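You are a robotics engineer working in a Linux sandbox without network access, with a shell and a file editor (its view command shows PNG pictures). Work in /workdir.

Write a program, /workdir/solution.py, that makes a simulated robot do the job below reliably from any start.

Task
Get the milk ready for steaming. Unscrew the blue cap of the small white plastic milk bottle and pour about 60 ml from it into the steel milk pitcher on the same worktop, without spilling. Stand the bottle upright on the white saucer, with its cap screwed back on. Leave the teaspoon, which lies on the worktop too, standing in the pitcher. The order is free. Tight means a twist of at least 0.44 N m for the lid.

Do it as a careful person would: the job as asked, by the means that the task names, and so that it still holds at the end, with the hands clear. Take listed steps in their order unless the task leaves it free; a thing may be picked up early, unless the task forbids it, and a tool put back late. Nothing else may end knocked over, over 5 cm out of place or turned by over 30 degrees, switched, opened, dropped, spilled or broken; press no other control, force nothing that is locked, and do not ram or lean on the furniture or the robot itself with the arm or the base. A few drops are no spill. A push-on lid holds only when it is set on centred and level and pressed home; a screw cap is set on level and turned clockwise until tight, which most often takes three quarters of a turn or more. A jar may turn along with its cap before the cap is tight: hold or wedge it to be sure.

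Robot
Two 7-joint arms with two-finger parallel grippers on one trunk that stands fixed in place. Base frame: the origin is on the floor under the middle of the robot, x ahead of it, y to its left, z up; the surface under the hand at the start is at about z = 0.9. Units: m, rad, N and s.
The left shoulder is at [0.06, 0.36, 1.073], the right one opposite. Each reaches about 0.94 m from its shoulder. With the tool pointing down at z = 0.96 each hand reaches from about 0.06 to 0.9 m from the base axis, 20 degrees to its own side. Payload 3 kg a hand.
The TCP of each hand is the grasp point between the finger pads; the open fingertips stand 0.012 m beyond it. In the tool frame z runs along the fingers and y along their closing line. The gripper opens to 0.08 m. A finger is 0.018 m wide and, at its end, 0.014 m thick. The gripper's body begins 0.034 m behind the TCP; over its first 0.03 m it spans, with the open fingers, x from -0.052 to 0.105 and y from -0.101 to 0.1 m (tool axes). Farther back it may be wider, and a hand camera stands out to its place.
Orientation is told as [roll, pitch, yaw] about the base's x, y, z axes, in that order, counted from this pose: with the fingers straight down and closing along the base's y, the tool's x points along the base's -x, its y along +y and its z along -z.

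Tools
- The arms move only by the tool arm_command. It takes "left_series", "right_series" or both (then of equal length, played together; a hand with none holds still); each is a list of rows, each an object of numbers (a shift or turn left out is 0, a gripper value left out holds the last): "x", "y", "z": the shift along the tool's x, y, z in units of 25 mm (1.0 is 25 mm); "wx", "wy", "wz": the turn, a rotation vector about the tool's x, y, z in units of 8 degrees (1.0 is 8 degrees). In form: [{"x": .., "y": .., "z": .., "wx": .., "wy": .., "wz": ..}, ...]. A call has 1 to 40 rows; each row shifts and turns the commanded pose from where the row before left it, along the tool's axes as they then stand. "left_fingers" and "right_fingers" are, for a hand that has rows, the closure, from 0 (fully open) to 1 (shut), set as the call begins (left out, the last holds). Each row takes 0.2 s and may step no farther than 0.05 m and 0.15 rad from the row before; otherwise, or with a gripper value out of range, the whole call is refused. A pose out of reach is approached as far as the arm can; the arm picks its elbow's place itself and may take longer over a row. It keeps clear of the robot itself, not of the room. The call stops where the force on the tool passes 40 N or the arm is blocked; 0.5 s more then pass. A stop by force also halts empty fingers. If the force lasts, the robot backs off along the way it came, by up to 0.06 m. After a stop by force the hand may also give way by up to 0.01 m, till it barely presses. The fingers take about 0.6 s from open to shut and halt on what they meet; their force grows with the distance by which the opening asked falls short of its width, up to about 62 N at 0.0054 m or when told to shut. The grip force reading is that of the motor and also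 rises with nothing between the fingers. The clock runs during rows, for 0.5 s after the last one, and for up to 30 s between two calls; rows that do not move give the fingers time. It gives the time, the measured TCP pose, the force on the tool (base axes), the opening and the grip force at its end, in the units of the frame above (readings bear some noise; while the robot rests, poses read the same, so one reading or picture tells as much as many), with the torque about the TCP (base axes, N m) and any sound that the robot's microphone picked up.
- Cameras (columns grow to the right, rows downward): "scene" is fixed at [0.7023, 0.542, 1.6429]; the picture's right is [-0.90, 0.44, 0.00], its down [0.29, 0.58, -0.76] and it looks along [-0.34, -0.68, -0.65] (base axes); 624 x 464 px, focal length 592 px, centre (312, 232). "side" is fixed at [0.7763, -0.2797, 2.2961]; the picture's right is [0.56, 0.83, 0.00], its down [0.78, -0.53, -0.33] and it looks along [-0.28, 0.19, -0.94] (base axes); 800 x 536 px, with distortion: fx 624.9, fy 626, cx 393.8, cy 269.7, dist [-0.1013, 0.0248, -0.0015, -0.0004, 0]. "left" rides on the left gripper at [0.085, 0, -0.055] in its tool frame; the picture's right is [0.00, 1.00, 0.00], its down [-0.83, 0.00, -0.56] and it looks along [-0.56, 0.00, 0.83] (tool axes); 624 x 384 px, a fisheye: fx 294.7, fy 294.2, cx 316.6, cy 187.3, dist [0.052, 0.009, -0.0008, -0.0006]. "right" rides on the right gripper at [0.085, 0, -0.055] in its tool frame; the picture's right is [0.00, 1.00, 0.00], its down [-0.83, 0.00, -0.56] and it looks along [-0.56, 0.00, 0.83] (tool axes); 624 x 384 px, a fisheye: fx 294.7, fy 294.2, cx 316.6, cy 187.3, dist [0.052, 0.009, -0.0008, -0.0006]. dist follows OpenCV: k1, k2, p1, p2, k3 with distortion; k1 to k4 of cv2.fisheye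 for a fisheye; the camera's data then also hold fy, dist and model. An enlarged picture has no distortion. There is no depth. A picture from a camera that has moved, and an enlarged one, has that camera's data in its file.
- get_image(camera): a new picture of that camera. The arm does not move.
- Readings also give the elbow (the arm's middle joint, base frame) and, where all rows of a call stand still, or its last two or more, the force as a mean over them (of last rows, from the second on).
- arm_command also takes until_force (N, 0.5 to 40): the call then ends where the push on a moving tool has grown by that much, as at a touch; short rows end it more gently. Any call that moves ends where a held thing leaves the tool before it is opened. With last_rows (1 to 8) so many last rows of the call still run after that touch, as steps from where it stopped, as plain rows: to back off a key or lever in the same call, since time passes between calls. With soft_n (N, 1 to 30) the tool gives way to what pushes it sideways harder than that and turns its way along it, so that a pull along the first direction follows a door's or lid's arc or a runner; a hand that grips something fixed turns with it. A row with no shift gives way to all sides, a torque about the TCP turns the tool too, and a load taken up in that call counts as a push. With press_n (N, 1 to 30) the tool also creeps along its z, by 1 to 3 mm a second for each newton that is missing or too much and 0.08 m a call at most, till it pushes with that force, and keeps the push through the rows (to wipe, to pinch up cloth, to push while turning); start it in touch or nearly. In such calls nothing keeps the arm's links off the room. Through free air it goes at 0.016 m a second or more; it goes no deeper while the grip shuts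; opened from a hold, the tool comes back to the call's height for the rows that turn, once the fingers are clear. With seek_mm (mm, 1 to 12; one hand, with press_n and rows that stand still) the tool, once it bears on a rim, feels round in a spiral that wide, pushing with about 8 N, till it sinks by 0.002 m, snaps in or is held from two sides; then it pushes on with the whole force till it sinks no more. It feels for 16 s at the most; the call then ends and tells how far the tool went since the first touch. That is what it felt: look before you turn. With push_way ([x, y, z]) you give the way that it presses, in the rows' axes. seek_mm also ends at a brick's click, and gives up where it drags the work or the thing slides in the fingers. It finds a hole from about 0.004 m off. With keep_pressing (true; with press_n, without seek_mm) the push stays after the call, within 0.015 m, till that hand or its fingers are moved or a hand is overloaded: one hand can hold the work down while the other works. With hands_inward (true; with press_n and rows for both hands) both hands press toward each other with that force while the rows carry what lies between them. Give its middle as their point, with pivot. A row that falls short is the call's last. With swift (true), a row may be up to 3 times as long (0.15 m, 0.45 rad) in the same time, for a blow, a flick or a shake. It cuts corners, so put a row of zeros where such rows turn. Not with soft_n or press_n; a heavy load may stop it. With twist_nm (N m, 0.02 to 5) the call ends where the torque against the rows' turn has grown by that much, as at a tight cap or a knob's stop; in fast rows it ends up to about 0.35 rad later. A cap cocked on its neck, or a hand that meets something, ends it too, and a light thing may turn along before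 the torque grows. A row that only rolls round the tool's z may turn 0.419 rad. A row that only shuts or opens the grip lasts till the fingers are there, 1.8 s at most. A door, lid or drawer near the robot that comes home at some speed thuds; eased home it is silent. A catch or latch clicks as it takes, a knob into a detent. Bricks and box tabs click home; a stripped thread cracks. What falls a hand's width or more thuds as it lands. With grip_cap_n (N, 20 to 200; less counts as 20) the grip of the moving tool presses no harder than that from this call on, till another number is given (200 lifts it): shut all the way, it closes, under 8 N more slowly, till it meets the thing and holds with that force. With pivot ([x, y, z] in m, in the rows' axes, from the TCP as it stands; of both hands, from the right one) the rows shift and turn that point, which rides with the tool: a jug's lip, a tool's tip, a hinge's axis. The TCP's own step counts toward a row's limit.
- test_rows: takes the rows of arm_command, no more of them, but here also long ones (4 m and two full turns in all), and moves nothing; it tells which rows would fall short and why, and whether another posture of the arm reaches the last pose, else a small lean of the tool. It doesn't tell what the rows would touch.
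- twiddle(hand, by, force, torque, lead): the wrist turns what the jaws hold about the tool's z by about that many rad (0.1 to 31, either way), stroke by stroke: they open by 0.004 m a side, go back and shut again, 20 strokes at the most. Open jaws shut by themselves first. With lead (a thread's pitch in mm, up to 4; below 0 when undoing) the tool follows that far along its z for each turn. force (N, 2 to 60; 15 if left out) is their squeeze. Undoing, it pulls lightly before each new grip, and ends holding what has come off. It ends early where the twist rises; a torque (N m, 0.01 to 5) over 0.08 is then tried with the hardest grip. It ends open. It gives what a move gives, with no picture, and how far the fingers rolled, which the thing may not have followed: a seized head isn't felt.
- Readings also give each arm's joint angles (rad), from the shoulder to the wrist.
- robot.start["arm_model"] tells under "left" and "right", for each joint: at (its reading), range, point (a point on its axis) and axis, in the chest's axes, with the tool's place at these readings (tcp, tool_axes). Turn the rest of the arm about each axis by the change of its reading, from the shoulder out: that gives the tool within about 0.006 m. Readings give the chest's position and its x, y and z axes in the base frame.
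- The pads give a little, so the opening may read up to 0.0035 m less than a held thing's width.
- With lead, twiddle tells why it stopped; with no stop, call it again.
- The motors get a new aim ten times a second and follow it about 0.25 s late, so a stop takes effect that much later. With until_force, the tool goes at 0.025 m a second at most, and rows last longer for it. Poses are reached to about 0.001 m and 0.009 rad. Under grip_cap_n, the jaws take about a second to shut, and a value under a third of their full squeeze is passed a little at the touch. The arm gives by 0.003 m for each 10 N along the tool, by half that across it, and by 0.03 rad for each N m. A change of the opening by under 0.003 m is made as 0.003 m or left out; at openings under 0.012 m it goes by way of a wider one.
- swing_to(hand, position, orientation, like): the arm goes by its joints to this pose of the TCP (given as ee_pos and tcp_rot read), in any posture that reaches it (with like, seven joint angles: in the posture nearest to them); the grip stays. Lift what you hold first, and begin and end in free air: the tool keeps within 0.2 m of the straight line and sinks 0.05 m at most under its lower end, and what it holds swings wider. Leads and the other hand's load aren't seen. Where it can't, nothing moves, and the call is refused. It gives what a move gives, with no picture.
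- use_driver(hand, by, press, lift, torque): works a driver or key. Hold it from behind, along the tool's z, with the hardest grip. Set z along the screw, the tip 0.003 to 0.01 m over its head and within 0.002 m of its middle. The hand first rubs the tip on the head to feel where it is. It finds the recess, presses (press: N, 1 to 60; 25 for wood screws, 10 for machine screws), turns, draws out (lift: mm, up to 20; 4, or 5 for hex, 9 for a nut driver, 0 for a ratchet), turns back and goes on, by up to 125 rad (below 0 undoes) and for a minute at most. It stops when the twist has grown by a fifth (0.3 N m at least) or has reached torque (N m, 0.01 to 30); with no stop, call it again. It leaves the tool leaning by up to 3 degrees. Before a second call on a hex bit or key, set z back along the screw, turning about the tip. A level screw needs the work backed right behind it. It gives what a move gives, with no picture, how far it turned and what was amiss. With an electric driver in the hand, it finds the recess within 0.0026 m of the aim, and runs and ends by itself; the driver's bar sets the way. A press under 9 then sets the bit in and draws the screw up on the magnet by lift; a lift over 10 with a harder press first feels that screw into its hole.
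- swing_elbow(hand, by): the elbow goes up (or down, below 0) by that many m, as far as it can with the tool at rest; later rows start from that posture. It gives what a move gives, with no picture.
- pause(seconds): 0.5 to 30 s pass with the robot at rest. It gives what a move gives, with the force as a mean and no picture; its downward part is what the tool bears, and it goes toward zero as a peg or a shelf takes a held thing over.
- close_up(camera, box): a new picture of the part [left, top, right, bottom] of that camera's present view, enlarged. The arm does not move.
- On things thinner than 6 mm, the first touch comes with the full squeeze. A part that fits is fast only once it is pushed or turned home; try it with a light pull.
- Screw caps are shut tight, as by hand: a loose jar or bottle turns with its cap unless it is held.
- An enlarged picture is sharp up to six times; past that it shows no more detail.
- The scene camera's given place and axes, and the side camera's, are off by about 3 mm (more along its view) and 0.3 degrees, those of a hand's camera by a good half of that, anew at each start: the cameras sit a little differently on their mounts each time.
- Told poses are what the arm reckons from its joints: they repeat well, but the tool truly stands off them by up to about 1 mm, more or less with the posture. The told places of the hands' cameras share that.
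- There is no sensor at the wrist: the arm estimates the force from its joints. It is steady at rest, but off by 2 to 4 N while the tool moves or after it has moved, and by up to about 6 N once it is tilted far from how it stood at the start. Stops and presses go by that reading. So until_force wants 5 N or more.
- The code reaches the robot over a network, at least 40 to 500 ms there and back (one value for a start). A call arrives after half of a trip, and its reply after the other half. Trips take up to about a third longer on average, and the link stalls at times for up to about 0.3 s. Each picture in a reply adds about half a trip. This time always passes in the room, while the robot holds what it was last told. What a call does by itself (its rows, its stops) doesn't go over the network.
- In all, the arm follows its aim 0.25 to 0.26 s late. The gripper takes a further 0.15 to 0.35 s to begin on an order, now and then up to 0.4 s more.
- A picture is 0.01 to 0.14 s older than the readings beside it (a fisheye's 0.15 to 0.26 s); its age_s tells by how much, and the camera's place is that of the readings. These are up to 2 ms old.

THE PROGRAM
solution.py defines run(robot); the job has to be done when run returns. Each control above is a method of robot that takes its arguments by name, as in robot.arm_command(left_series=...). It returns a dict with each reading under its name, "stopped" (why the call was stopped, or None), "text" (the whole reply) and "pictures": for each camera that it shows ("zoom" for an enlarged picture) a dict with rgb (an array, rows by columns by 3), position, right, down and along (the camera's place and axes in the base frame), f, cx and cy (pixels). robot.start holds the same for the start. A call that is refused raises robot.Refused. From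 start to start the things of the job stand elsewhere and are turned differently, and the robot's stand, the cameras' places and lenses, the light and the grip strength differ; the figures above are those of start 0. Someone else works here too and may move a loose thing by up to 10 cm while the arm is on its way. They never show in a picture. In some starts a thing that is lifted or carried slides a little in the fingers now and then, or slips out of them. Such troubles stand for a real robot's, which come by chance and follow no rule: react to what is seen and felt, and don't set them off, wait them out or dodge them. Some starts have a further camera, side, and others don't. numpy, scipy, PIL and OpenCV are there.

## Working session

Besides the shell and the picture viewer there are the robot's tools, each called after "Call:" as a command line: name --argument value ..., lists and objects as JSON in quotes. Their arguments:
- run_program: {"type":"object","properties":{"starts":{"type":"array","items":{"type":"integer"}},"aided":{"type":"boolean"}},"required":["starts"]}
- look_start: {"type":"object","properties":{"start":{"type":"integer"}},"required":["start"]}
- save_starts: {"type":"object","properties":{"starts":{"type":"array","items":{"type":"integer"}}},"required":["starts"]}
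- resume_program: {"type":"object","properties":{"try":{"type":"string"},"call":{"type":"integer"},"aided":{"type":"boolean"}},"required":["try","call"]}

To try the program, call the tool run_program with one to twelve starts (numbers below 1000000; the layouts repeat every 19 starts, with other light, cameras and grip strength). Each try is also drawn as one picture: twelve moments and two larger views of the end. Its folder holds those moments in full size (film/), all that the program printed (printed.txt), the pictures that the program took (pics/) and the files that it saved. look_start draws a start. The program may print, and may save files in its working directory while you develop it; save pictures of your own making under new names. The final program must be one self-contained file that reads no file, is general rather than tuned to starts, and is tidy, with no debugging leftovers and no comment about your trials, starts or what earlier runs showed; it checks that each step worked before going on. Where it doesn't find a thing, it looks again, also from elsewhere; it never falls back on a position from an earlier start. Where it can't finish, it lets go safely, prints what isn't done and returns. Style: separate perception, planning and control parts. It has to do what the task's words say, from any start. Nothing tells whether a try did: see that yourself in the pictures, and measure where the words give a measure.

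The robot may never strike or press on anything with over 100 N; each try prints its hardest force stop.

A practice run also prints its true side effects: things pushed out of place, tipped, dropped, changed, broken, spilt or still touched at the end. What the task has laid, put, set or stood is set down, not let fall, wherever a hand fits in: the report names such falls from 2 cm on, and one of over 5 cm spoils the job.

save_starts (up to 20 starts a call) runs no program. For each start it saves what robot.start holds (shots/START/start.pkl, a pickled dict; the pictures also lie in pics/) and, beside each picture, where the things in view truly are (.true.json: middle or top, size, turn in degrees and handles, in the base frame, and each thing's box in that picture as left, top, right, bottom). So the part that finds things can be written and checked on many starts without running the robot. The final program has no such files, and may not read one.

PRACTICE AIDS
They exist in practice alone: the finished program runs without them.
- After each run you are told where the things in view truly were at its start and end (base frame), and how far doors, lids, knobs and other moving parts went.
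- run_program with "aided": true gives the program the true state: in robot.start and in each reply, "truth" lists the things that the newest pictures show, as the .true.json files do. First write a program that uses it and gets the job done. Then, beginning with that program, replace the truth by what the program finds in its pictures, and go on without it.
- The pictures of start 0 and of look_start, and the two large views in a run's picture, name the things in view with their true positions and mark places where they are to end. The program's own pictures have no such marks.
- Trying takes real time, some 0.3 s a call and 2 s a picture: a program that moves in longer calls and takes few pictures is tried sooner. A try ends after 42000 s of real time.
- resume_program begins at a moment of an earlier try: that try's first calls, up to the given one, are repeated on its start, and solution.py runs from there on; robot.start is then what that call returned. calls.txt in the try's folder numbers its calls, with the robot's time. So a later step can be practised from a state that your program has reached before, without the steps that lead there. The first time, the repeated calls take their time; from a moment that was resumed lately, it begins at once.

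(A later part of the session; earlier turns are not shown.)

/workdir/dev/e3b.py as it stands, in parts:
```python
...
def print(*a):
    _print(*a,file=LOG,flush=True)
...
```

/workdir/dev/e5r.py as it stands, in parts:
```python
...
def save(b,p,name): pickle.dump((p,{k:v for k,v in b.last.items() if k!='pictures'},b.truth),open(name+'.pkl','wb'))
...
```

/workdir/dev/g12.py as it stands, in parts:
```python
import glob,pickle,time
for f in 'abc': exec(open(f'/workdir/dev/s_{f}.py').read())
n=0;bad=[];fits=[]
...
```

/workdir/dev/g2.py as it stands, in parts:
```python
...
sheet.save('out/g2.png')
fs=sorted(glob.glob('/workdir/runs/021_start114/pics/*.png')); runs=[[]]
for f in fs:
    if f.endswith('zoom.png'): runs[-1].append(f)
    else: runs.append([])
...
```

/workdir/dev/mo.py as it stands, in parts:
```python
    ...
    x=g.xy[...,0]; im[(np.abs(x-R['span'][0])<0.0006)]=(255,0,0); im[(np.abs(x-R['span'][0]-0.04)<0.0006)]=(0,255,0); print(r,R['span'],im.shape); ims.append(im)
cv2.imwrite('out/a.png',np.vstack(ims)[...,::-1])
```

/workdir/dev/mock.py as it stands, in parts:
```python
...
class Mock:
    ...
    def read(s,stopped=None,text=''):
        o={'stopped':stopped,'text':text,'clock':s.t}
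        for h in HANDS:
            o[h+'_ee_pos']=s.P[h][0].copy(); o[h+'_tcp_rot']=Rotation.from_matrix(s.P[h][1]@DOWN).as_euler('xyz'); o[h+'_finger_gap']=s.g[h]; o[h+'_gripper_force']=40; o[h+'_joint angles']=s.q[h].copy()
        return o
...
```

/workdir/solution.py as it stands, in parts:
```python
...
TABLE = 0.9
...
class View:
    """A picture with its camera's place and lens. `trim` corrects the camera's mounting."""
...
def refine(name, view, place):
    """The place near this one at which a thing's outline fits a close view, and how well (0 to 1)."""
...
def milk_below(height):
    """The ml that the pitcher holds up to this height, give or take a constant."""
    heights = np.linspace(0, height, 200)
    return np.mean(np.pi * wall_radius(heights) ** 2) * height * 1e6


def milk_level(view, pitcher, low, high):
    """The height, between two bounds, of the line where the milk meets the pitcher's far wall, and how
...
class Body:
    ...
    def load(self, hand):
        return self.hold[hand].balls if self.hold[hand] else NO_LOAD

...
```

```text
truly, at the end (base frame, m): milk bottle middle [0.659, -0.163, 0.987], turned 142.0 degrees; milk pitcher middle [0.346, -0.009, 0.948], turned -156.0 degrees; saucer middle [0.659, -0.163, 0.909], turned 23.0 degrees; teaspoon middle [0.328, -0.004, 0.968], turned -70.0 degrees; syrup cap middle [0.353, -0.669, 1.202], turned 130.0 degrees; hopper lid middle [0.46, 0.606, 1.222], turned 25.0 degrees; power button middle [0.495, 0.405, 1.164], slid to -0.0 (shut 0.0, open 0.002); espresso button middle [0.521, 0.417, 1.164], slid to -0.0 (shut 0.0, open 0.002); long coffee button middle [0.546, 0.429, 1.164], slid to -0.0 (shut 0.0, open 0.002); chocolate syrup lid middle [0.288, -0.534, 1.104], turned to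 163.0 degrees (shut 0.0, open 165.0); rinse button middle [0.572, 0.44, 1.164], slid to -0.0 (shut 0.0, open 0.002); steam dial middle [0.537, 0.415, 1.123], turned to 0.0 degrees (shut 0.0, open -60.0); steam wand middle [0.471, 0.325, 1.104], turned to 42.0 degrees (shut 0.0, open 65.0); coffee machine middle [0.478, 0.543, 1.063], turned 25.0 degrees; syrup bottle middle [0.353, -0.669, 1.054], turned 130.0 degrees; chocolate syrup bottle middle [0.307, -0.573, 1.003], turned 116.0 degrees
truly, parts that move: steam wand turns from 0 (shut) to 65 (open) degrees: 42 at the start, 42 to 42 on the way, 42 at the end; chocolate syrup lid turns from 0 (shut) to 165 (open) degrees: 163 at the start, 163 to 163 on the way, 163 at the end; power button slides from 0 (shut) to 2 (open) mm: -0 at the start, -0 to -0 on the way, -0 at the end; espresso button slides from 0 (shut) to 2 (open) mm: -0 at the start, -0 to -0 on the way, -0 at the end; long coffee button slides from 0 (shut) to 2 (open) mm: -0 at the start, -0 to -0 on the way, -0 at the end; steam dial turns from 0 (shut) to -60 (open) degrees: 0 at the start, 0 to 0 on the way, 0 at the end; rinse button slides from 0 (shut) to 2 (open) mm: -0 at the start, -0 to -0 on the way, -0 at the end

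start 76002: the program ran to its end; ended at 551 s after 250 calls; force stops 0; side effects: none; picture: runs/033_start76002/film.png
truly, at the start (base frame, m): milk bottle middle [0.404, -0.239, 0.976], turned 164.0 degrees; milk pitcher middle [0.447, 0.122, 0.948], turned -36.0 degrees; saucer middle [0.719, -0.112, 0.909], turned 5.0 degrees; teaspoon middle [0.568, 0.13, 0.907], turned -85.0 degrees; lid middle [0.404, -0.239, 1.048], turned 164.0 degrees; steam wand middle [0.521, 0.375, 1.104], turned to 42.0 degrees (shut 0.0, open 65.0); chocolate syrup lid middle [0.338, -0.484, 1.104], turned to 163.0 degrees (shut 0.0, open 165.0); syrup cap middle [0.403, -0.619, 1.202], turned 130.0 degrees; stemmed glass middle [0.405, -0.415, 0.981], turned 90.0 degrees; power button middle [0.545, 0.455, 1.164], slid to -0.0 (shut 0.0, open 0.002); shot glass middle [0.561, -0.459, 0.934], turned 20.0 degrees; espresso button middle [0.571, 0.467, 1.164], slid to -0.0 (shut 0.0, open 0.002); long coffee button middle [0.596, 0.479, 1.164], slid to -0.0 (shut 0.0, open 0.002); steam dial middle [0.587, 0.465, 1.123], turned to 0.0 degrees (shut 0.0, open -60.0); shot glass middle [0.513, -0.53, 0.934], turned 130.0 degrees; chocolate syrup bottle middle [0.357, -0.523, 1.003], turned 116.0 degrees
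truly, at the end (base frame, m): milk bottle middle [0.719, -0.112, 0.987], turned 118.0 degrees; milk pitcher middle [0.447, 0.122, 0.948], turned -36.0 degrees; saucer middle [0.719, -0.112, 0.909], turned 4.0 degrees; teaspoon middle [0.461, 0.101, 0.968], turned 111.0 degrees; syrup cap middle [0.403, -0.619, 1.202], turned 130.0 degrees; hopper lid middle [0.51, 0.656, 1.222], turned 25.0 degrees; chocolate syrup lid middle [0.338, -0.484, 1.104], turned to 163.0 degrees (shut 0.0, open 165.0); power button middle [0.545, 0.455, 1.164], slid to -0.0 (shut 0.0, open 0.002); espresso button middle [0.571, 0.467, 1.164], slid to -0.0 (shut 0.0, open 0.002); long coffee button middle [0.596, 0.479, 1.164], slid to -0.0 (shut 0.0, open 0.002); rinse button middle [0.621, 0.491, 1.164], slid to -0.0 (shut 0.0, open 0.002); steam wand middle [0.521, 0.375, 1.104], turned to 42.0 degrees (shut 0.0, open 65.0); steam dial middle [0.587, 0.465, 1.123], turned to 0.0 degrees (shut 0.0, open -60.0); syrup bottle middle [0.403, -0.619, 1.054], turned 130.0 degrees; coffee machine middle [0.528, 0.593, 1.063], turned 25.0 degrees; chocolate syrup bottle middle [0.357, -0.523, 1.003], turned 116.0 degrees
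truly, parts that move: steam wand turns from 0 (shut) to 65 (open) degrees: 42 at the start, 42 to 42 on the way, 42 at the end; chocolate syrup lid turns from 0 (shut) to 165 (open) degrees: 163 at the start, 163 to 163 on the way, 163 at the end; power button slides from 0 (shut) to 2 (open) mm: -0 at the start, -0 to -0 on the way, -0 at the end; espresso button slides from 0 (shut) to 2 (open) mm: -0 at the start, -0 to -0 on the way, -0 at the end; long coffee button slides from 0 (shut) to 2 (open) mm: -0 at the start, -0 to -0 on the way, -0 at the end; steam dial turns from 0 (shut) to -60 (open) degrees: 0 at the start, 0 to 0 on the way, 0 at the end; rinse button slides from 0 (shut) to 2 (open) mm: -0 at the start, -0 to -0 on the way, -0 at the end
Trouble: no clear way was found
Trouble: the left hand did not get hold of the spoon

start 76006: the program ran to its end; ended at 399 s after 194 calls; force stops 0; side effects: none; picture: runs/033_start76006/film.png
truly, at the start (base frame, m): milk bottle middle [0.394, -0.188, 0.976], turned -82.0 degrees; milk pitcher middle [0.634, 0.166, 0.948], turned 93.0 degrees; saucer middle [0.622, -0.284, 0.909], turned -43.0 degrees; teaspoon middle [0.472, 0.037, 0.907], turned -4.0 degrees; lid middle [0.394, -0.188, 1.048], turned -82.0 degrees; syrup cap middle [0.353, -0.619, 1.202], turned 130.0 degrees; chocolate syrup lid middle [0.288, -0.484, 1.104], turned to 163.0 degrees (shut 0.0, open 165.0); steam wand middle [0.471, 0.375, 1.104], turned to 42.0 degrees (shut 0.0, open 65.0); stemmed glass middle [0.355, -0.415, 0.981], turned 90.0 degrees; power button middle [0.495, 0.455, 1.164], slid to -0.0 (shut 0.0, open 0.002); shot glass middle [0.511, -0.459, 0.934], turned 20.0 degrees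; espresso button middle [0.521, 0.467, 1.164], slid to -0.0 (shut 0.0, open 0.002); long coffee button middle [0.546, 0.479, 1.164], slid to -0.0 (shut 0.0, open 0.002); steam dial middle [0.537, 0.465, 1.123], turned to 0.0 degrees (shut 0.0, open -60.0); rinse button middle [0.572, 0.49, 1.164], slid to -0.0 (shut 0.0, open 0.002); shot glass middle [0.463, -0.53, 0.934], turned 130.0 degrees
truly, at the end (base frame, m): milk bottle middle [0.622, -0.284, 0.987], turned -139.0 degrees; milk pitcher middle [0.634, 0.166, 0.948], turned 93.0 degrees; saucer middle [0.622, -0.284, 0.909], turned -42.0 degrees; teaspoon middle [0.644, 0.182, 0.968], turned -179.0 degrees; syrup cap middle [0.353, -0.619, 1.202], turned 130.0 degrees; hopper lid middle [0.46, 0.656, 1.222], turned 25.0 degrees; power button middle [0.495, 0.455, 1.164], slid to -0.0 (shut 0.0, open 0.002); espresso button middle [0.521, 0.467, 1.164], slid to -0.0 (shut 0.0, open 0.002); long coffee button middle [0.546, 0.479, 1.164], slid to -0.0 (shut 0.0, open 0.002); rinse button middle [0.572, 0.49, 1.164], slid to -0.0 (shut 0.0, open 0.002); chocolate syrup lid middle [0.288, -0.484, 1.104], turned to 163.0 degrees (shut 0.0, open 165.0); steam dial middle [0.537, 0.465, 1.123], turned to 0.0 degrees (shut 0.0, open -60.0); steam wand middle [0.471, 0.375, 1.104], turned to 42.0 degrees (shut 0.0, open 65.0); coffee machine middle [0.478, 0.593, 1.063], turned 25.0 degrees; syrup bottle middle [0.353, -0.619, 1.054], turned 130.0 degrees; chocolate syrup bottle middle [0.307, -0.523, 1.003], turned 116.0 degrees
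truly, parts that move: chocolate syrup lid turns from 0 (shut) to 165 (open) degrees: 163 at the start, 163 to 163 on the way, 163 at the end; steam wand turns from 0 (shut) to 65 (open) degrees: 42 at the start, 42 to 42 on the way, 42 at the end; power button slides from 0 (shut) to 2 (open) mm: -0 at the start, -0 to -0 on the way, -0 at the end; espresso button slides from 0 (shut) to 2 (open) mm: -0 at the start, -0 to -0 on the way, -0 at the end; long coffee button slides from 0 (shut) to 2 (open) mm: -0 at the start, -0 to -0 on the way, -0 at the end; steam dial turns from 0 (shut) to -60 (open) degrees: 0 at the start, 0 to 0 on the way, 0 at the end; rinse button slides from 0 (shut) to 2 (open) mm: -0 at the start, -0 to -0 on the way, -0 at the end

start 76010: the program ran to its end; ended at 377 s after 167 calls; force stops 0; side effects: none; picture: runs/033_start76010/film.png
truly, at the start (base frame, m): milk bottle middle [0.421, -0.175, 0.976], turned 50.0 degrees; milk pitcher middle [0.352, 0.053, 0.948], turned 105.0 degrees; saucer middle [0.696, -0.012, 0.909], turned 88.0 degrees; teaspoon middle [0.573, 0.096, 0.907], turned 62.0 degrees; syrup cap middle [0.403, -0.569, 1.202], turned 130.0 degrees; steam wand middle [0.521, 0.425, 1.104], turned to 42.0 degrees (shut 0.0, open 65.0); lid middle [0.421, -0.175, 1.048], turned 50.0 degrees; stemmed glass middle [0.405, -0.365, 0.981], turned 90.0 degrees; shot glass middle [0.561, -0.409, 0.934], turned 20.0 degrees; power button middle [0.545, 0.505, 1.164], slid to -0.0 (shut 0.0, open 0.002); shot glass middle [0.513, -0.48, 0.934], turned 130.0 degrees; syrup bottle middle [0.403, -0.569, 1.054], turned 130.0 degrees; chocolate syrup bottle middle [0.357, -0.473, 1.003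], turned 116.0 degrees; espresso button middle [0.571, 0.517, 1.164], slid to -0.0 (shut 0.0, open 0.002); steam dial middle [0.587, 0.515, 1.123], turned to 0.0 degrees (shut 0.0, open -60.0); long coffee button middle [0.596, 0.529, 1.164], slid to -0.0 (shut 0.0, open 0.002)
truly, at the end (base frame, m): milk bottle middle [0.696, -0.012, 0.987], turned -44.0 degrees; milk pitcher middle [0.352, 0.053, 0.948], turned 105.0 degrees; saucer middle [0.696, -0.012, 0.909], turned 88.0 degrees; teaspoon middle [0.342, 0.059, 0.967], turned 55.0 degrees; syrup cap middle [0.403, -0.569, 1.202], turned 130.0 degrees; power button middle [0.545, 0.505, 1.164], slid to -0.0 (shut 0.0, open 0.002); chocolate syrup lid middle [0.338, -0.434, 1.104], turned to 163.0 degrees (shut 0.0, open 165.0); espresso button middle [0.571, 0.517, 1.164], slid to -0.0 (shut 0.0, open 0.002); hopper lid middle [0.51, 0.706, 1.222], turned 25.0 degrees; long coffee button middle [0.596, 0.529, 1.164], slid to -0.0 (shut 0.0, open 0.002); steam wand middle [0.521, 0.425, 1.104], turned to 42.0 degrees (shut 0.0, open 65.0); rinse button middle [0.621, 0.541, 1.164], slid to -0.0 (shut 0.0, open 0.002); steam dial middle [0.587, 0.515, 1.123], turned to 0.0 degrees (shut 0.0, open -60.0); syrup bottle middle [0.403, -0.569, 1.054], turned 130.0 degrees; chocolate syrup bottle middle [0.357, -0.473, 1.003], turned 116.0 degrees; coffee bean bag middle [0.527, -0.665, 1.002]
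truly, parts that move: steam wand turns from 0 (shut) to 65 (open) degrees: 42 at the start, 42 to 42 on the way, 42 at the end; power button slides from 0 (shut) to 2 (open) mm: -0 at the start, -0 to -0 on the way, -0 at the end; espresso button slides from 0 (shut) to 2 (open) mm: -0 at the start, -0 to -0 on the way, -0 at the end; steam dial turns from 0 (shut) to -60 (open) degrees: 0 at the start, 0 to 0 on the way, 0 at the end; long coffee button slides from 0 (shut) to 2 (open) mm: -0 at the start, -0 to -0 on the way, -0 at the end; chocolate syrup lid turns from 0 (shut) to 165 (open) degrees: 163 at the start, 163 to 163 on the way, 163 at the end; rinse button slides from 0 (shut) to 2 (open) mm: -0 at the start, -0 to -0 on the way, -0 at the end; top island drawer slides from 0 (shut) to 420 (open) mm: 0 at the start, 0 to 0 on the way, 0 at the end

start 76012: the program ran to its end; ended at 404 s after 193 calls; force stops 0; side effects: none; picture: runs/033_start76012/film.png
truly, at the start (base frame, m): milk bottle middle [0.507, -0.151, 0.976], turned -96.0 degrees; milk pitcher middle [0.622, -0.026, 0.948], turned -3.0 degrees; saucer middle [0.648, -0.237, 0.909], turned -66.0 degrees; teaspoon middle [0.632, 0.158, 0.907], turned 131.0 degrees; steam wand middle [0.521, 0.325, 1.104], turned to 42.0 degrees (shut 0.0, open 65.0); power button middle [0.545, 0.405, 1.164], slid to -0.0 (shut 0.0, open 0.002); espresso button middle [0.571, 0.417, 1.164], slid to -0.0 (shut 0.0, open 0.002); lid middle [0.507, -0.151, 1.048], turned -96.0 degrees; long coffee button middle [0.596, 0.429, 1.164], slid to -0.0 (shut 0.0, open 0.002); rinse button middle [0.622, 0.44, 1.164], slid to -0.0 (shut 0.0, open 0.002); steam dial middle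 [0.587, 0.415, 1.123], turned to 0.0 degrees (shut 0.0, open -60.0); chocolate syrup lid middle [0.338, -0.534, 1.104], turned to 163.0 degrees (shut 0.0, open 165.0); stemmed glass middle [0.405, -0.465, 0.981], turned 90.0 degrees; hopper lid middle [0.51, 0.606, 1.222], turned 25.0 degrees; drip grid middle [0.606, 0.373, 0.932], turned 25.0 degrees
truly, at the end (base frame, m): milk bottle middle [0.648, -0.237, 0.987], turned -165.0 degrees; milk pitcher middle [0.622, -0.026, 0.948], turned -3.0 degrees; saucer middle [0.648, -0.237, 0.909], turned -66.0 degrees; teaspoon middle [0.643, -0.018, 0.967], turned -109.0 degrees; syrup cap middle [0.403, -0.669, 1.202], turned 130.0 degrees; hopper lid middle [0.51, 0.606, 1.222], turned 25.0 degrees; chocolate syrup lid middle [0.338, -0.534, 1.104], turned to 163.0 degrees (shut 0.0, open 165.0); power button middle [0.545, 0.405, 1.164], slid to -0.0 (shut 0.0, open 0.002); espresso button middle [0.571, 0.417, 1.164], slid to -0.0 (shut 0.0, open 0.002); long coffee button middle [0.596, 0.429, 1.164], slid to -0.0 (shut 0.0, open 0.002); rinse button middle [0.622, 0.44, 1.164], slid to -0.0 (shut 0.0, open 0.002); steam dial middle [0.587, 0.415, 1.123], turned to 0.0 degrees (shut 0.0, open -60.0); steam wand middle [0.521, 0.325, 1.104], turned to 42.0 degrees (shut 0.0, open 65.0); coffee machine middle [0.528, 0.543, 1.063], turned 25.0 degrees; syrup bottle middle [0.403, -0.669, 1.054], turned 130.0 degrees; chocolate syrup bottle middle [0.357, -0.573, 1.003], turned 116.0 degrees
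truly, parts that move: steam wand turns from 0 (shut) to 65 (open) degrees: 42 at the start, 42 to 42 on the way, 42 at the end; power button slides from 0 (shut) to 2 (open) mm: -0 at the start, -0 to -0 on the way, -0 at the end; espresso button slides from 0 (shut) to 2 (open) mm: -0 at the start, -0 to -0 on the way, -0 at the end; long coffee button slides from 0 (shut) to 2 (open) mm: -0 at the start, -0 to -0 on the way, -0 at the end; rinse button slides from 0 (shut) to 2 (open) mm: -0 at the start, -0 to -0 on the way, -0 at the end; steam dial turns from 0 (shut) to -60 (open) degrees: 0 at the start, 0 to 0 on the way, 0 at the end; chocolate syrup lid turns from 0 (shut) to 165 (open) degrees: 163 at the start, 163 to 163 on the way, 163 at the end

start 76013: the program ran to its end; ended at 381 s after 197 calls; force stops 0; side effects: none; picture: runs/033_start76013/film.png
truly, at the start (base frame, m): milk bottle middle [0.396, -0.109, 0.976], turned -170.0 degrees; milk pitcher middle [0.526, 0.114, 0.948], turned -123.0 degrees; saucer middle [0.59, -0.063, 0.909], turned 86.0 degrees; teaspoon middle [0.677, 0.125, 0.907], turned 44.0 degrees; steam wand middle [0.471, 0.375, 1.104], turned to 42.0 degrees (shut 0.0, open 65.0); lid middle [0.396, -0.109, 1.048], turned -170.0 degrees; power button middle [0.495, 0.455, 1.164], slid to -0.0 (shut 0.0, open 0.002); espresso button middle [0.521, 0.467, 1.164], slid to -0.0 (shut 0.0, open 0.002); long coffee button middle [0.546, 0.479, 1.164], slid to -0.0 (shut 0.0, open 0.002); steam dial middle [0.537, 0.465, 1.123], turned to 0.0 degrees (shut 0.0, open -60.0); rinse button middle [0.572, 0.49, 1.164], slid to -0.0 (shut 0.0, open 0.002); stemmed glass middle [0.355, -0.415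, 0.981], turned 90.0 degrees; shot glass middle [0.511, -0.459, 0.934], turned 20.0 degrees; drip grid middle [0.556, 0.423, 0.932], turned 25.0 degrees; chocolate syrup lid middle [0.288, -0.484, 1.104], turned to 163.0 degrees (shut 0.0, open 165.0); drip tray middle [0.543, 0.451, 0.916], turned 25.0 degrees
truly, at the end (base frame, m): milk bottle middle [0.59, -0.063, 0.987], turned 154.0 degrees; milk pitcher middle [0.526, 0.114, 0.948], turned -123.0 degrees; saucer middle [0.59, -0.063, 0.909], turned 86.0 degrees; teaspoon middle [0.506, 0.1, 0.968], turned 12.0 degrees; syrup cap middle [0.353, -0.619, 1.202], turned 130.0 degrees; hopper lid middle [0.46, 0.656, 1.222], turned 25.0 degrees; power button middle [0.495, 0.455, 1.164], slid to -0.0 (shut 0.0, open 0.002); espresso button middle [0.521, 0.467, 1.164], slid to -0.0 (shut 0.0, open 0.002); long coffee button middle [0.546, 0.479, 1.164], slid to -0.0 (shut 0.0, open 0.002); rinse button middle [0.572, 0.49, 1.164], slid to -0.0 (shut 0.0, open 0.002); chocolate syrup lid middle [0.288, -0.484, 1.104], turned to 163.0 degrees (shut 0.0, open 165.0); steam dial middle [0.537, 0.465, 1.123], turned to 0.0 degrees (shut 0.0, open -60.0); steam wand middle [0.471, 0.375, 1.104], turned to 42.0 degrees (shut 0.0, open 65.0); syrup bottle middle [0.353, -0.619, 1.054], turned 130.0 degrees; coffee machine middle [0.478, 0.593, 1.063], turned 25.0 degrees; chocolate syrup bottle middle [0.307, -0.523, 1.003], turned 116.0 degrees
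truly, parts that move: steam wand turns from 0 (shut) to 65 (open) degrees: 42 at the start, 42 to 42 on the way, 42 at the end; power button slides from 0 (shut) to 2 (open) mm: -0 at the start, -0 to -0 on the way, -0 at the end; espresso button slides from 0 (shut) to 2 (open) mm: -0 at the start, -0 to -0 on the way, -0 at the end; long coffee button slides from 0 (shut) to 2 (open) mm: -0 at the start, -0 to -0 on the way, -0 at the end; steam dial turns from 0 (shut) to -60 (open) degrees: 0 at the start, 0 to 0 on the way, 0 at the end; rinse button slides from 0 (shut) to 2 (open) mm: -0 at the start, -0 to -0 on the way, -0 at the end; chocolate syrup lid turns from 0 (shut) to 165 (open) degrees: 163 at the start, 163 to 163 on the way, 163 at the end

start 76015: the program ran to its end; ended at 427 s after 225 calls; force stops 0; side effects: none; picture: runs/033_start76015/film.png
truly, at the start (base frame, m): milk bottle middle [0.613, -0.058, 0.976], turned -8.0 degrees; milk pitcher middle [0.516, 0.103, 0.948], turned 52.0 degrees; saucer middle [0.74, -0.07, 0.909], turned -103.0 degrees; teaspoon middle [0.78, 0.141, 0.907], turned 167.0 degrees; steam wand middle [0.571, 0.375, 1.104], turned to 42.0 degrees (shut 0.0, open 65.0); power button middle [0.595, 0.455, 1.164], slid to -0.0 (shut 0.0, open 0.002); espresso button middle [0.621, 0.467, 1.164], slid to -0.0 (shut 0.0, open 0.002); lid middle [0.613, -0.058, 1.048], turned -8.0 degrees; long coffee button middle [0.646, 0.479, 1.164], slid to -0.0 (shut 0.0, open 0.002); steam dial middle [0.637, 0.465, 1.123], turned to 0.0 degrees (shut 0.0, open -60.0); rinse button middle [0.672, 0.49, 1.164], slid to -0.0 (shut 0.0, open 0.002); chocolate syrup lid middle [0.388, -0.484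, 1.104], turned to 163.0 degrees (shut 0.0, open 165.0); stemmed glass middle [0.455, -0.415, 0.981], turned 90.0 degrees; shot glass middle [0.611, -0.459, 0.934], turned 20.0 degrees; hopper lid middle [0.56, 0.656, 1.222], turned 25.0 degrees; chocolate syrup bottle middle [0.407, -0.523, 1.003], turned 116.0 degrees
truly, at the end (base frame, m): milk bottle middle [0.74, -0.07, 0.987], turned -81.0 degrees; milk pitcher middle [0.516, 0.103, 0.948], turned 52.0 degrees; saucer middle [0.74, -0.07, 0.909], turned -103.0 degrees; teaspoon middle [0.537, 0.121, 0.968], turned -152.0 degrees; syrup cap middle [0.453, -0.619, 1.202], turned 130.0 degrees; chocolate syrup lid middle [0.388, -0.484, 1.104], turned to 163.0 degrees (shut 0.0, open 165.0); hopper lid middle [0.56, 0.656, 1.222], turned 25.0 degrees; power button middle [0.595, 0.455, 1.164], slid to -0.0 (shut 0.0, open 0.002); espresso button middle [0.621, 0.467, 1.164], slid to -0.0 (shut 0.0, open 0.002); long coffee button middle [0.646, 0.479, 1.164], slid to -0.0 (shut 0.0, open 0.002); syrup bottle middle [0.453, -0.619, 1.054], turned 130.0 degrees; steam wand middle [0.571, 0.375, 1.104], turned to 42.0 degrees (shut 0.0, open 65.0); rinse button middle [0.672, 0.49, 1.164], slid to -0.0 (shut 0.0, open 0.002); steam dial middle [0.637, 0.465, 1.123], turned to 0.0 degrees (shut 0.0, open -60.0); chocolate syrup bottle middle [0.407, -0.523, 1.003], turned 116.0 degrees; coffee machine middle [0.578, 0.593, 1.063], turned 25.0 degrees
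truly, parts that move: steam wand turns from 0 (shut) to 65 (open) degrees: 42 at the start, 42 to 42 on the way, 42 at the end; power button slides from 0 (shut) to 2 (open) mm: -0 at the start, -0 to -0 on the way, -0 at the end; espresso button slides from 0 (shut) to 2 (open) mm: -0 at the start, -0 to -0 on the way, -0 at the end; long coffee button slides from 0 (shut) to 2 (open) mm: -0 at the start, -0 to -0 on the way, -0 at the end; steam dial turns from 0 (shut) to -60 (open) degrees: 0 at the start, 0 to 0 on the way, 0 at the end; rinse button slides from 0 (shut) to 2 (open) mm: -0 at the start, -0 to -0 on the way, -0 at the end; chocolate syrup lid turns from 0 (shut) to 165 (open) degrees: 163 at the start, 163 to 163 on the way, 163 at the end

start 76018: the program ran to its end; ended at 399 s after 197 calls; force stops 0; side effects: none; picture: runs/033_start76018/film.png
truly, at the start (base frame, m): milk bottle middle [0.504, -0.16, 0.976], turned 158.0 degrees; milk pitcher middle [0.389, 0.07, 0.948], turned -78.0 degrees; saucer middle [0.677, -0.321, 0.909], turned 20.0 degrees; teaspoon middle [0.53, 0.197, 0.907], turned 35.0 degrees; lid middle [0.504, -0.16, 1.048], turned 158.0 degrees; chocolate syrup lid middle [0.338, -0.484, 1.104], turned to 163.0 degrees (shut 0.0, open 165.0); stemmed glass middle [0.405, -0.415, 0.981], turned 90.0 degrees; steam wand middle [0.521, 0.375, 1.104], turned to 42.0 degrees (shut 0.0, open 65.0); syrup cap middle [0.403, -0.619, 1.202], turned 130.0 degrees; shot glass middle [0.561, -0.459, 0.934], turned 20.0 degrees; power button middle [0.545, 0.455, 1.164], slid to -0.0 (shut 0.0, open 0.002); shot glass middle [0.513, -0.53, 0.934], turned 130.0 degrees; chocolate syrup bottle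 middle [0.357, -0.523, 1.003], turned 116.0 degrees; espresso button middle [0.571, 0.467, 1.164], slid to -0.0 (shut 0.0, open 0.002); syrup bottle middle [0.403, -0.619, 1.054], turned 130.0 degrees; steam dial middle [0.587, 0.465, 1.123], turned to 0.0 degrees (shut 0.0, open -60.0)
truly, at the end (base frame, m): milk bottle middle [0.677, -0.321, 0.987], turned 16.0 degrees; milk pitcher middle [0.389, 0.07, 0.948], turned -79.0 degrees; saucer middle [0.677, -0.321, 0.909], turned 20.0 degrees; teaspoon middle [0.401, 0.059, 0.967], turned -144.0 degrees; syrup cap middle [0.403, -0.619, 1.202], turned 130.0 degrees; hopper lid middle [0.51, 0.656, 1.222], turned 25.0 degrees; chocolate syrup lid middle [0.338, -0.484, 1.104], turned to 163.0 degrees (shut 0.0, open 165.0); power button middle [0.545, 0.455, 1.164], slid to -0.0 (shut 0.0, open 0.002); espresso button middle [0.571, 0.467, 1.164], slid to -0.0 (shut 0.0, open 0.002); long coffee button middle [0.596, 0.479, 1.164], slid to -0.0 (shut 0.0, open 0.002); rinse button middle [0.622, 0.49, 1.164], slid to -0.0 (shut 0.0, open 0.002); steam wand middle [0.521, 0.375, 1.104], turned to 42.0 degrees (shut 0.0, open 65.0); steam dial middle [0.587, 0.465, 1.123], turned to 0.0 degrees (shut 0.0, open -60.0); syrup bottle middle [0.403, -0.619, 1.054], turned 130.0 degrees; coffee machine middle [0.528, 0.593, 1.063], turned 25.0 degrees; chocolate syrup bottle middle [0.357, -0.523, 1.003], turned 116.0 degrees
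truly, parts that move: chocolate syrup lid turns from 0 (shut) to 165 (open) degrees: 163 at the start, 163 to 163 on the way, 163 at the end; steam wand turns from 0 (shut) to 65 (open) degrees: 42 at the start, 42 to 42 on the way, 42 at the end; power button slides from 0 (shut) to 2 (open) mm: -0 at the start, -0 to -0 on the way, -0 at the end; espresso button slides from 0 (shut) to 2 (open) mm: -0 at the start, -0 to -0 on the way, -0 at the end; steam dial turns from 0 (shut) to -60 (open) degrees: 0 at the start, 0 to 0 on the way, 0 at the end; long coffee button slides from 0 (shut) to 2 (open) mm: -0 at the start, -0 to -0 on the way, -0 at the end; rinse button slides from 0 (shut) to 2 (open) mm: -0 at the start, -0 to -0 on the way, -0 at the end

start 76001: the program ran to its end; ended at 406 s after 192 calls; force stops 0; side effects: none; picture: runs/033_start76001/film.png
truly, at the start (base frame, m): milk bottle middle [0.479, -0.151, 0.976], turned -143.0 degrees; milk pitcher middle [0.376, 0.01, 0.948], turned 15.0 degrees; saucer middle [0.683, -0.219, 0.909], turned 91.0 degrees; teaspoon middle [0.548, 0.069, 0.907], turned 97.0 degrees; lid middle [0.479, -0.151, 1.048], turned -143.0 degrees; chocolate syrup lid middle [0.338, -0.484, 1.104], turned to 163.0 degrees (shut 0.0, open 165.0); steam wand middle [0.521, 0.375, 1.104], turned to 42.0 degrees (shut 0.0, open 65.0); stemmed glass middle [0.405, -0.415, 0.981], turned 90.0 degrees; syrup cap middle [0.403, -0.619, 1.202], turned 130.0 degrees; power button middle [0.545, 0.455, 1.164], slid to -0.0 (shut 0.0, open 0.002); shot glass middle [0.561, -0.459, 0.934], turned 20.0 degrees; espresso button middle [0.571, 0.467, 1.164], slid to -0.0 (shut 0.0, open 0.002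); long coffee button middle [0.596, 0.479, 1.164], slid to -0.0 (shut 0.0, open 0.002); steam dial middle [0.587, 0.465, 1.123], turned to 0.0 degrees (shut 0.0, open -60.0); shot glass middle [0.513, -0.53, 0.934], turned 130.0 degrees; chocolate syrup bottle middle [0.357, -0.523, 1.003], turned 116.0 degrees
truly, at the end (base frame, m): milk bottle middle [0.683, -0.219, 0.987], turned 140.0 degrees; milk pitcher middle [0.376, 0.01, 0.948], turned 15.0 degrees; saucer middle [0.683, -0.219, 0.909], turned 91.0 degrees; teaspoon middle [0.391, 0.004, 0.967], turned 96.0 degrees; syrup cap middle [0.403, -0.619, 1.202], turned 130.0 degrees; hopper lid middle [0.51, 0.656, 1.222], turned 25.0 degrees; chocolate syrup lid middle [0.338, -0.484, 1.104], turned to 163.0 degrees (shut 0.0, open 165.0); power button middle [0.545, 0.455, 1.164], slid to -0.0 (shut 0.0, open 0.002); espresso button middle [0.571, 0.467, 1.164], slid to -0.0 (shut 0.0, open 0.002); long coffee button middle [0.596, 0.479, 1.164], slid to -0.0 (shut 0.0, open 0.002); rinse button middle [0.621, 0.491, 1.164], slid to -0.0 (shut 0.0, open 0.002); steam wand middle [0.521, 0.375, 1.104], turned to 42.0 degrees (shut 0.0, open 65.0); steam dial middle [0.587, 0.465, 1.123], turned to 0.0 degrees (shut 0.0, open -60.0); syrup bottle middle [0.403, -0.619, 1.054], turned 130.0 degrees; coffee machine middle [0.528, 0.593, 1.063], turned 25.0 degrees; chocolate syrup bottle middle [0.357, -0.523, 1.003], turned 116.0 degrees
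truly, parts that move: chocolate syrup lid turns from 0 (shut) to 165 (open) degrees: 163 at the start, 163 to 163 on the way, 163 at the end; steam wand turns from 0 (shut) to 65 (open) degrees: 42 at the start, 42 to 42 on the way, 42 at the end; power button slides from 0 (shut) to 2 (open) mm: -0 at the start, -0 to -0 on the way, -0 at the end; espresso button slides from 0 (shut) to 2 (open) mm: -0 at the start, -0 to -0 on the way, -0 at the end; long coffee button slides from 0 (shut) to 2 (open) mm: -0 at the start, -0 to -0 on the way, -0 at the end; steam dial turns from 0 (shut) to -60 (open) degrees: 0 at the start, 0 to 0 on the way, 0 at the end; rinse button slides from 0 (shut) to 2 (open) mm: -0 at the start, -0 to -0 on the way, -0 at the end
```

```bash
cd /workdir/dev && md5sum ../solution.py && cp ../solution.py final2.py && mkdir -p bak11 && cp s_?.py bak11/ && cat > chk.py <<'EOF'
import glob,json,os,sys
for f in 'abc': exec(open(f'/workdir/dev/s_{f}.py').read())
from PIL import Image, ImageDraw
def view(f):
    p=json.load(open(f[:-3]+'json')); p['rgb']=np.array(Image.open(f).convert('RGB')); return View(p,'left',np.zeros(6))
ds=sorted(glob.glob(f'/workdir/runs/{sys.argv[1]}_start*')); sheet=Image.new('RGB',(6*260,6*200))
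for n,d in enumerate(ds):
    s=d.split('start')[-1]; fs=sorted(glob.glob(d+'/pics/*.png')); runs=[[]]
    for f in fs:
        if f.endswith('zoom.png'): runs[-1].append(f)
        else: runs.append([])
    seq=max(runs,key=len); v=view(seq[0]); h,w=v.grey.shape
    ray=v.axes@[(w/2-v.picture['cx'])/v.picture['f'],(h/2-v.picture['cy'])/v.picture['f'],1]; p=v.position+ray*(TABLE+.07-v.position[2])/ray[2]
    place,fit=max((refine('pitcher',v,np.r_[p[:2],TABLE,a]) for a in (0,1.57,3.14,-1.57)),key=lambda r:r[1]); place,fit=refine('pitcher',v,place)
    R=np.array([milk_level(view(f),place,.025,.08) for f in seq]); hs=R[:,0]; h0=np.median(hs[:3])
    print(s,f'rim fit {fit:.2f} level {h0*1e3:.1f} -> {hs[-1]*1e3:.1f} mm  poured {milk_below(hs[-1])-milk_below(h0):.1f} ml  min fit {R[:,1].min():.2f} n {len(seq)} twiddles',open(d+'/calls.txt').read().count('twiddle'),open(d+'/printed.txt').read().strip().replace('\n',' / '))
    last=[f for f in fs if f.endswith('zoom.png')][-1]
    for k,(f,t) in enumerate(((seq[-1],'after pour'),(last,'last look'),(sorted(glob.glob(d+'/film/*.png'))[-1],'end'))):
        im=Image.open(f).convert('RGB'); im.thumbnail((258,198)); ImageDraw.Draw(im).text((2,2),f'{s} {t}',fill='yellow'); sheet.paste(im,((n%2*3+k)*260,n//2*200))
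sheet.save('out/a.png')
EOF
python3 chk.py 033; awk '$1>=140' ../runs/033_start76002/calls.txt | grep -v -E "get_image|close_up|test_rows" | tr '\n' ';' | cut -c1-1800
```

```text
bff939964c8efbadac8b16a86ecb0e68  ../solution.py
114 rim fit 0.88 level 48.2 -> 62.2 mm  poured 57.5 ml  min fit 0.56 n 14 twiddles 2 
116 rim fit 0.78 level 48.1 -> 62.2 mm  poured 58.0 ml  min fit 0.65 n 17 twiddles 2 
57006 rim fit 0.76 level 48.0 -> 62.8 mm  poured 60.7 ml  min fit 0.70 n 17 twiddles 2 
76000 rim fit 0.72 level 47.9 -> 62.8 mm  poured 61.1 ml  min fit 0.48 n 17 twiddles 2 
76001 rim fit 0.73 level 48.2 -> 62.5 mm  poured 58.7 ml  min fit 0.66 n 12 twiddles 2 
76002 rim fit 0.78 level 48.1 -> 61.7 mm  poured 56.1 ml  min fit 0.65 n 10 twiddles 2 Trouble: no clear way was found / Trouble: the left hand did not get hold of the spoon
76006 rim fit 0.78 level 49.2 -> 63.4 mm  poured 57.7 ml  min fit 0.71 n 12 twiddles 2 
76010 rim fit 0.76 level 49.0 -> 63.0 mm  poured 57.1 ml  min fit 0.73 n 10 twiddles 2 
76012 rim fit 0.80 level 47.9 -> 62.2 mm  poured 58.9 ml  min fit 0.76 n 13 twiddles 2 
76013 rim fit 0.86 level 47.7 -> 62.0 mm  poured 59.0 ml  min fit 0.80 n 16 twiddles 2 
76015 rim fit 0.79 level 48.5 -> 62.7 mm  poured 58.1 ml  min fit 0.57 n 17 twiddles 2 
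76018 rim fit 0.76 level 47.6 -> 62.2 mm  poured 60.2 ml  min fit 0.50 n 14 twiddles 2 
141 317.4 s arm_command;144 319.9 s arm_command;145 322.0 s arm_command;146 324.2 s arm_command;147 325.9 s arm_command;149 328.2 s arm_command;152 334.6 s arm_command;155 342.6 s arm_command;158 346.3 s arm_command;159 348.7 s arm_command;164 354.0 s arm_command;166 358.5 s arm_command;170 363.0 s pause;171 365.1 s arm_command;172 372.7 s arm_command;175 380.9 s arm_command;178 384.2 s arm_command;179 386.6 s arm_command;182 391.8 s arm_command;183 393.2 s arm_command;184 396.5 s arm_command;185 398.9 s arm_command;186 401.2 s pause;187 403.2 s arm_command;188 411.4 s arm_command;191 419.9 s arm_command;196 430.6 s arm_command;199 433.9 s arm_command;200 436.3 s arm_command;203 441.4 s arm_command;204 442.8 s arm_command;205 445.8 s arm_command;206 447.6 s arm_command;209 455.3 s arm_command;210 457.1 s arm_command;211 459.5 s arm_command;212 461.7 s arm_command;213 463.3 s arm_command;214 470.6 s arm_command;217 477.6 s arm_command;220 480.5 s arm_command;221 482.9 s arm_command;224 488.1 s arm_command;225 489.5 s arm_command;226 492.6 s arm_command;227 494.4 s arm_command;230 504.4 s arm_command;232 510.3 s arm_command;235 517.8 s arm_command;236 520.4 s arm_command;237 522.4 s arm_command;238 525.8 s arm_command;239 531.5 s arm_command;240 533.3 s arm_command;242 535.1 s swing_elbow;243 540.4 s arm_command;248 544.8 s pause;249 546.9 s arm_command;250 550.7 s arm_command;
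```

View /workdir/runs/033_start76002/film.png

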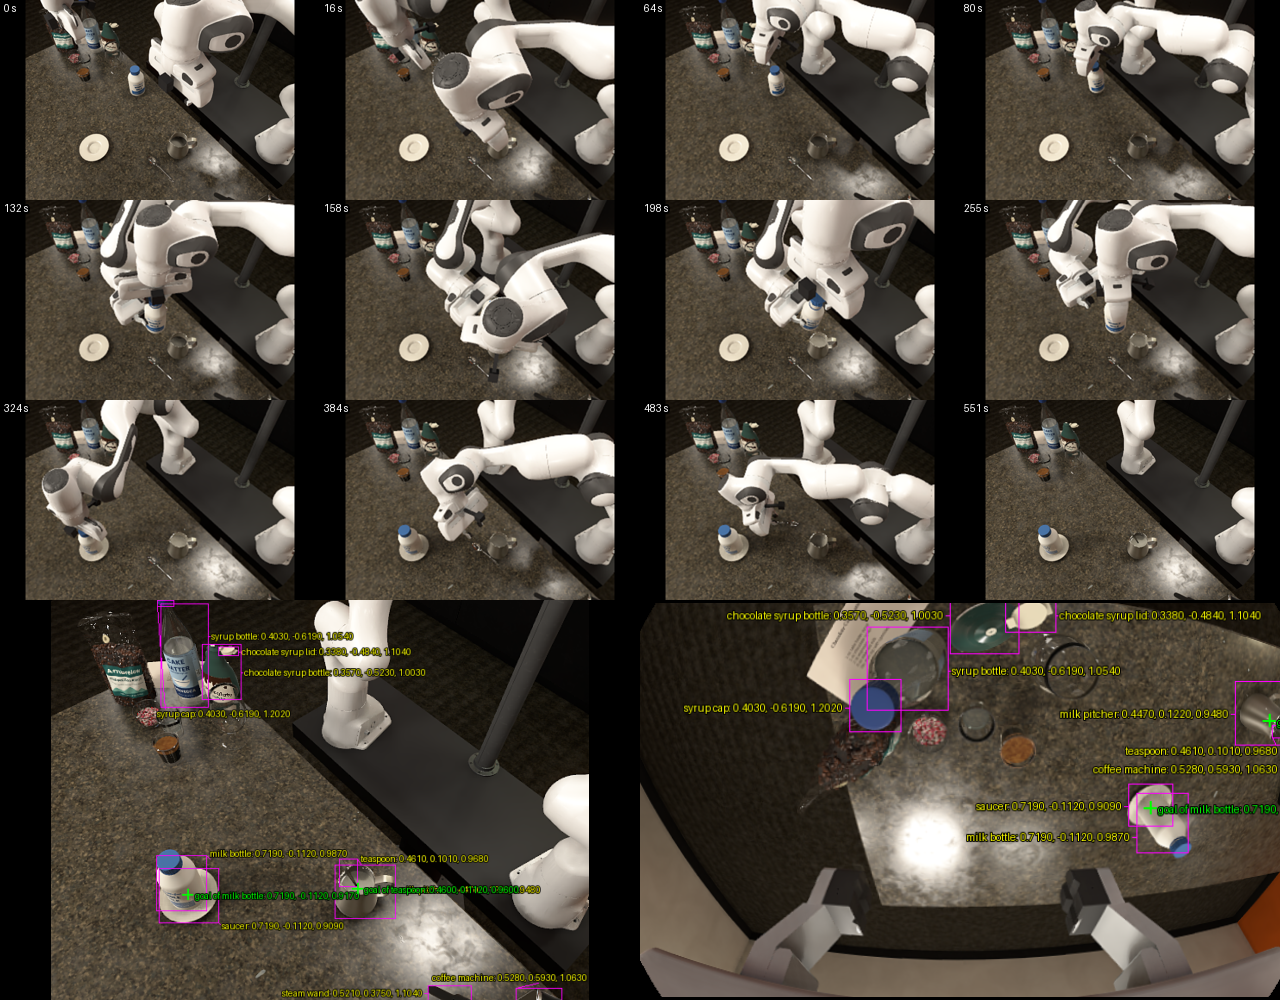

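```bash
cd /workdir/dev && python3 - <<'EOF'
import glob,os
from PIL import Image, ImageDraw
fs=[f for f in sorted(glob.glob('/workdir/runs/033_start76002/pics/*.png')) if 153<=int(os.path.basename(f)[:3])<=225]
print([os.path.basename(f) for f in fs]); fs=fs[:24]
sheet=Image.new('RGB',(6*260,4*230))
for n,f in enumerate(fs):
    im=Image.open(f).convert('RGB'); im.thumbnail((258,228)); ImageDraw.Draw(im).text((2,2),os.path.basename(f),fill='yellow'); sheet.paste(im,(n%6*260,n//6*230))
sheet.save('out/c.png')
EOF
```

```text
['153_right.png', '154_zoom.png', '159_right.png', '160_zoom.png', '164_right.png', '165_zoom.png', '166_right.png', '167_zoom.png', '169_right.png', '170_zoom.png', '178_right.png', '179_zoom.png', '185_left.png', '186_zoom.png', '189_left.png', '190_zoom.png', '191_zoom.png', '192_zoom.png', '196_left.png', '197_zoom.png', '198_zoom.png', '206_left.png', '207_zoom.png', '211_left.png', '212_zoom.png', '224_left.png', '225_zoom.png']
```

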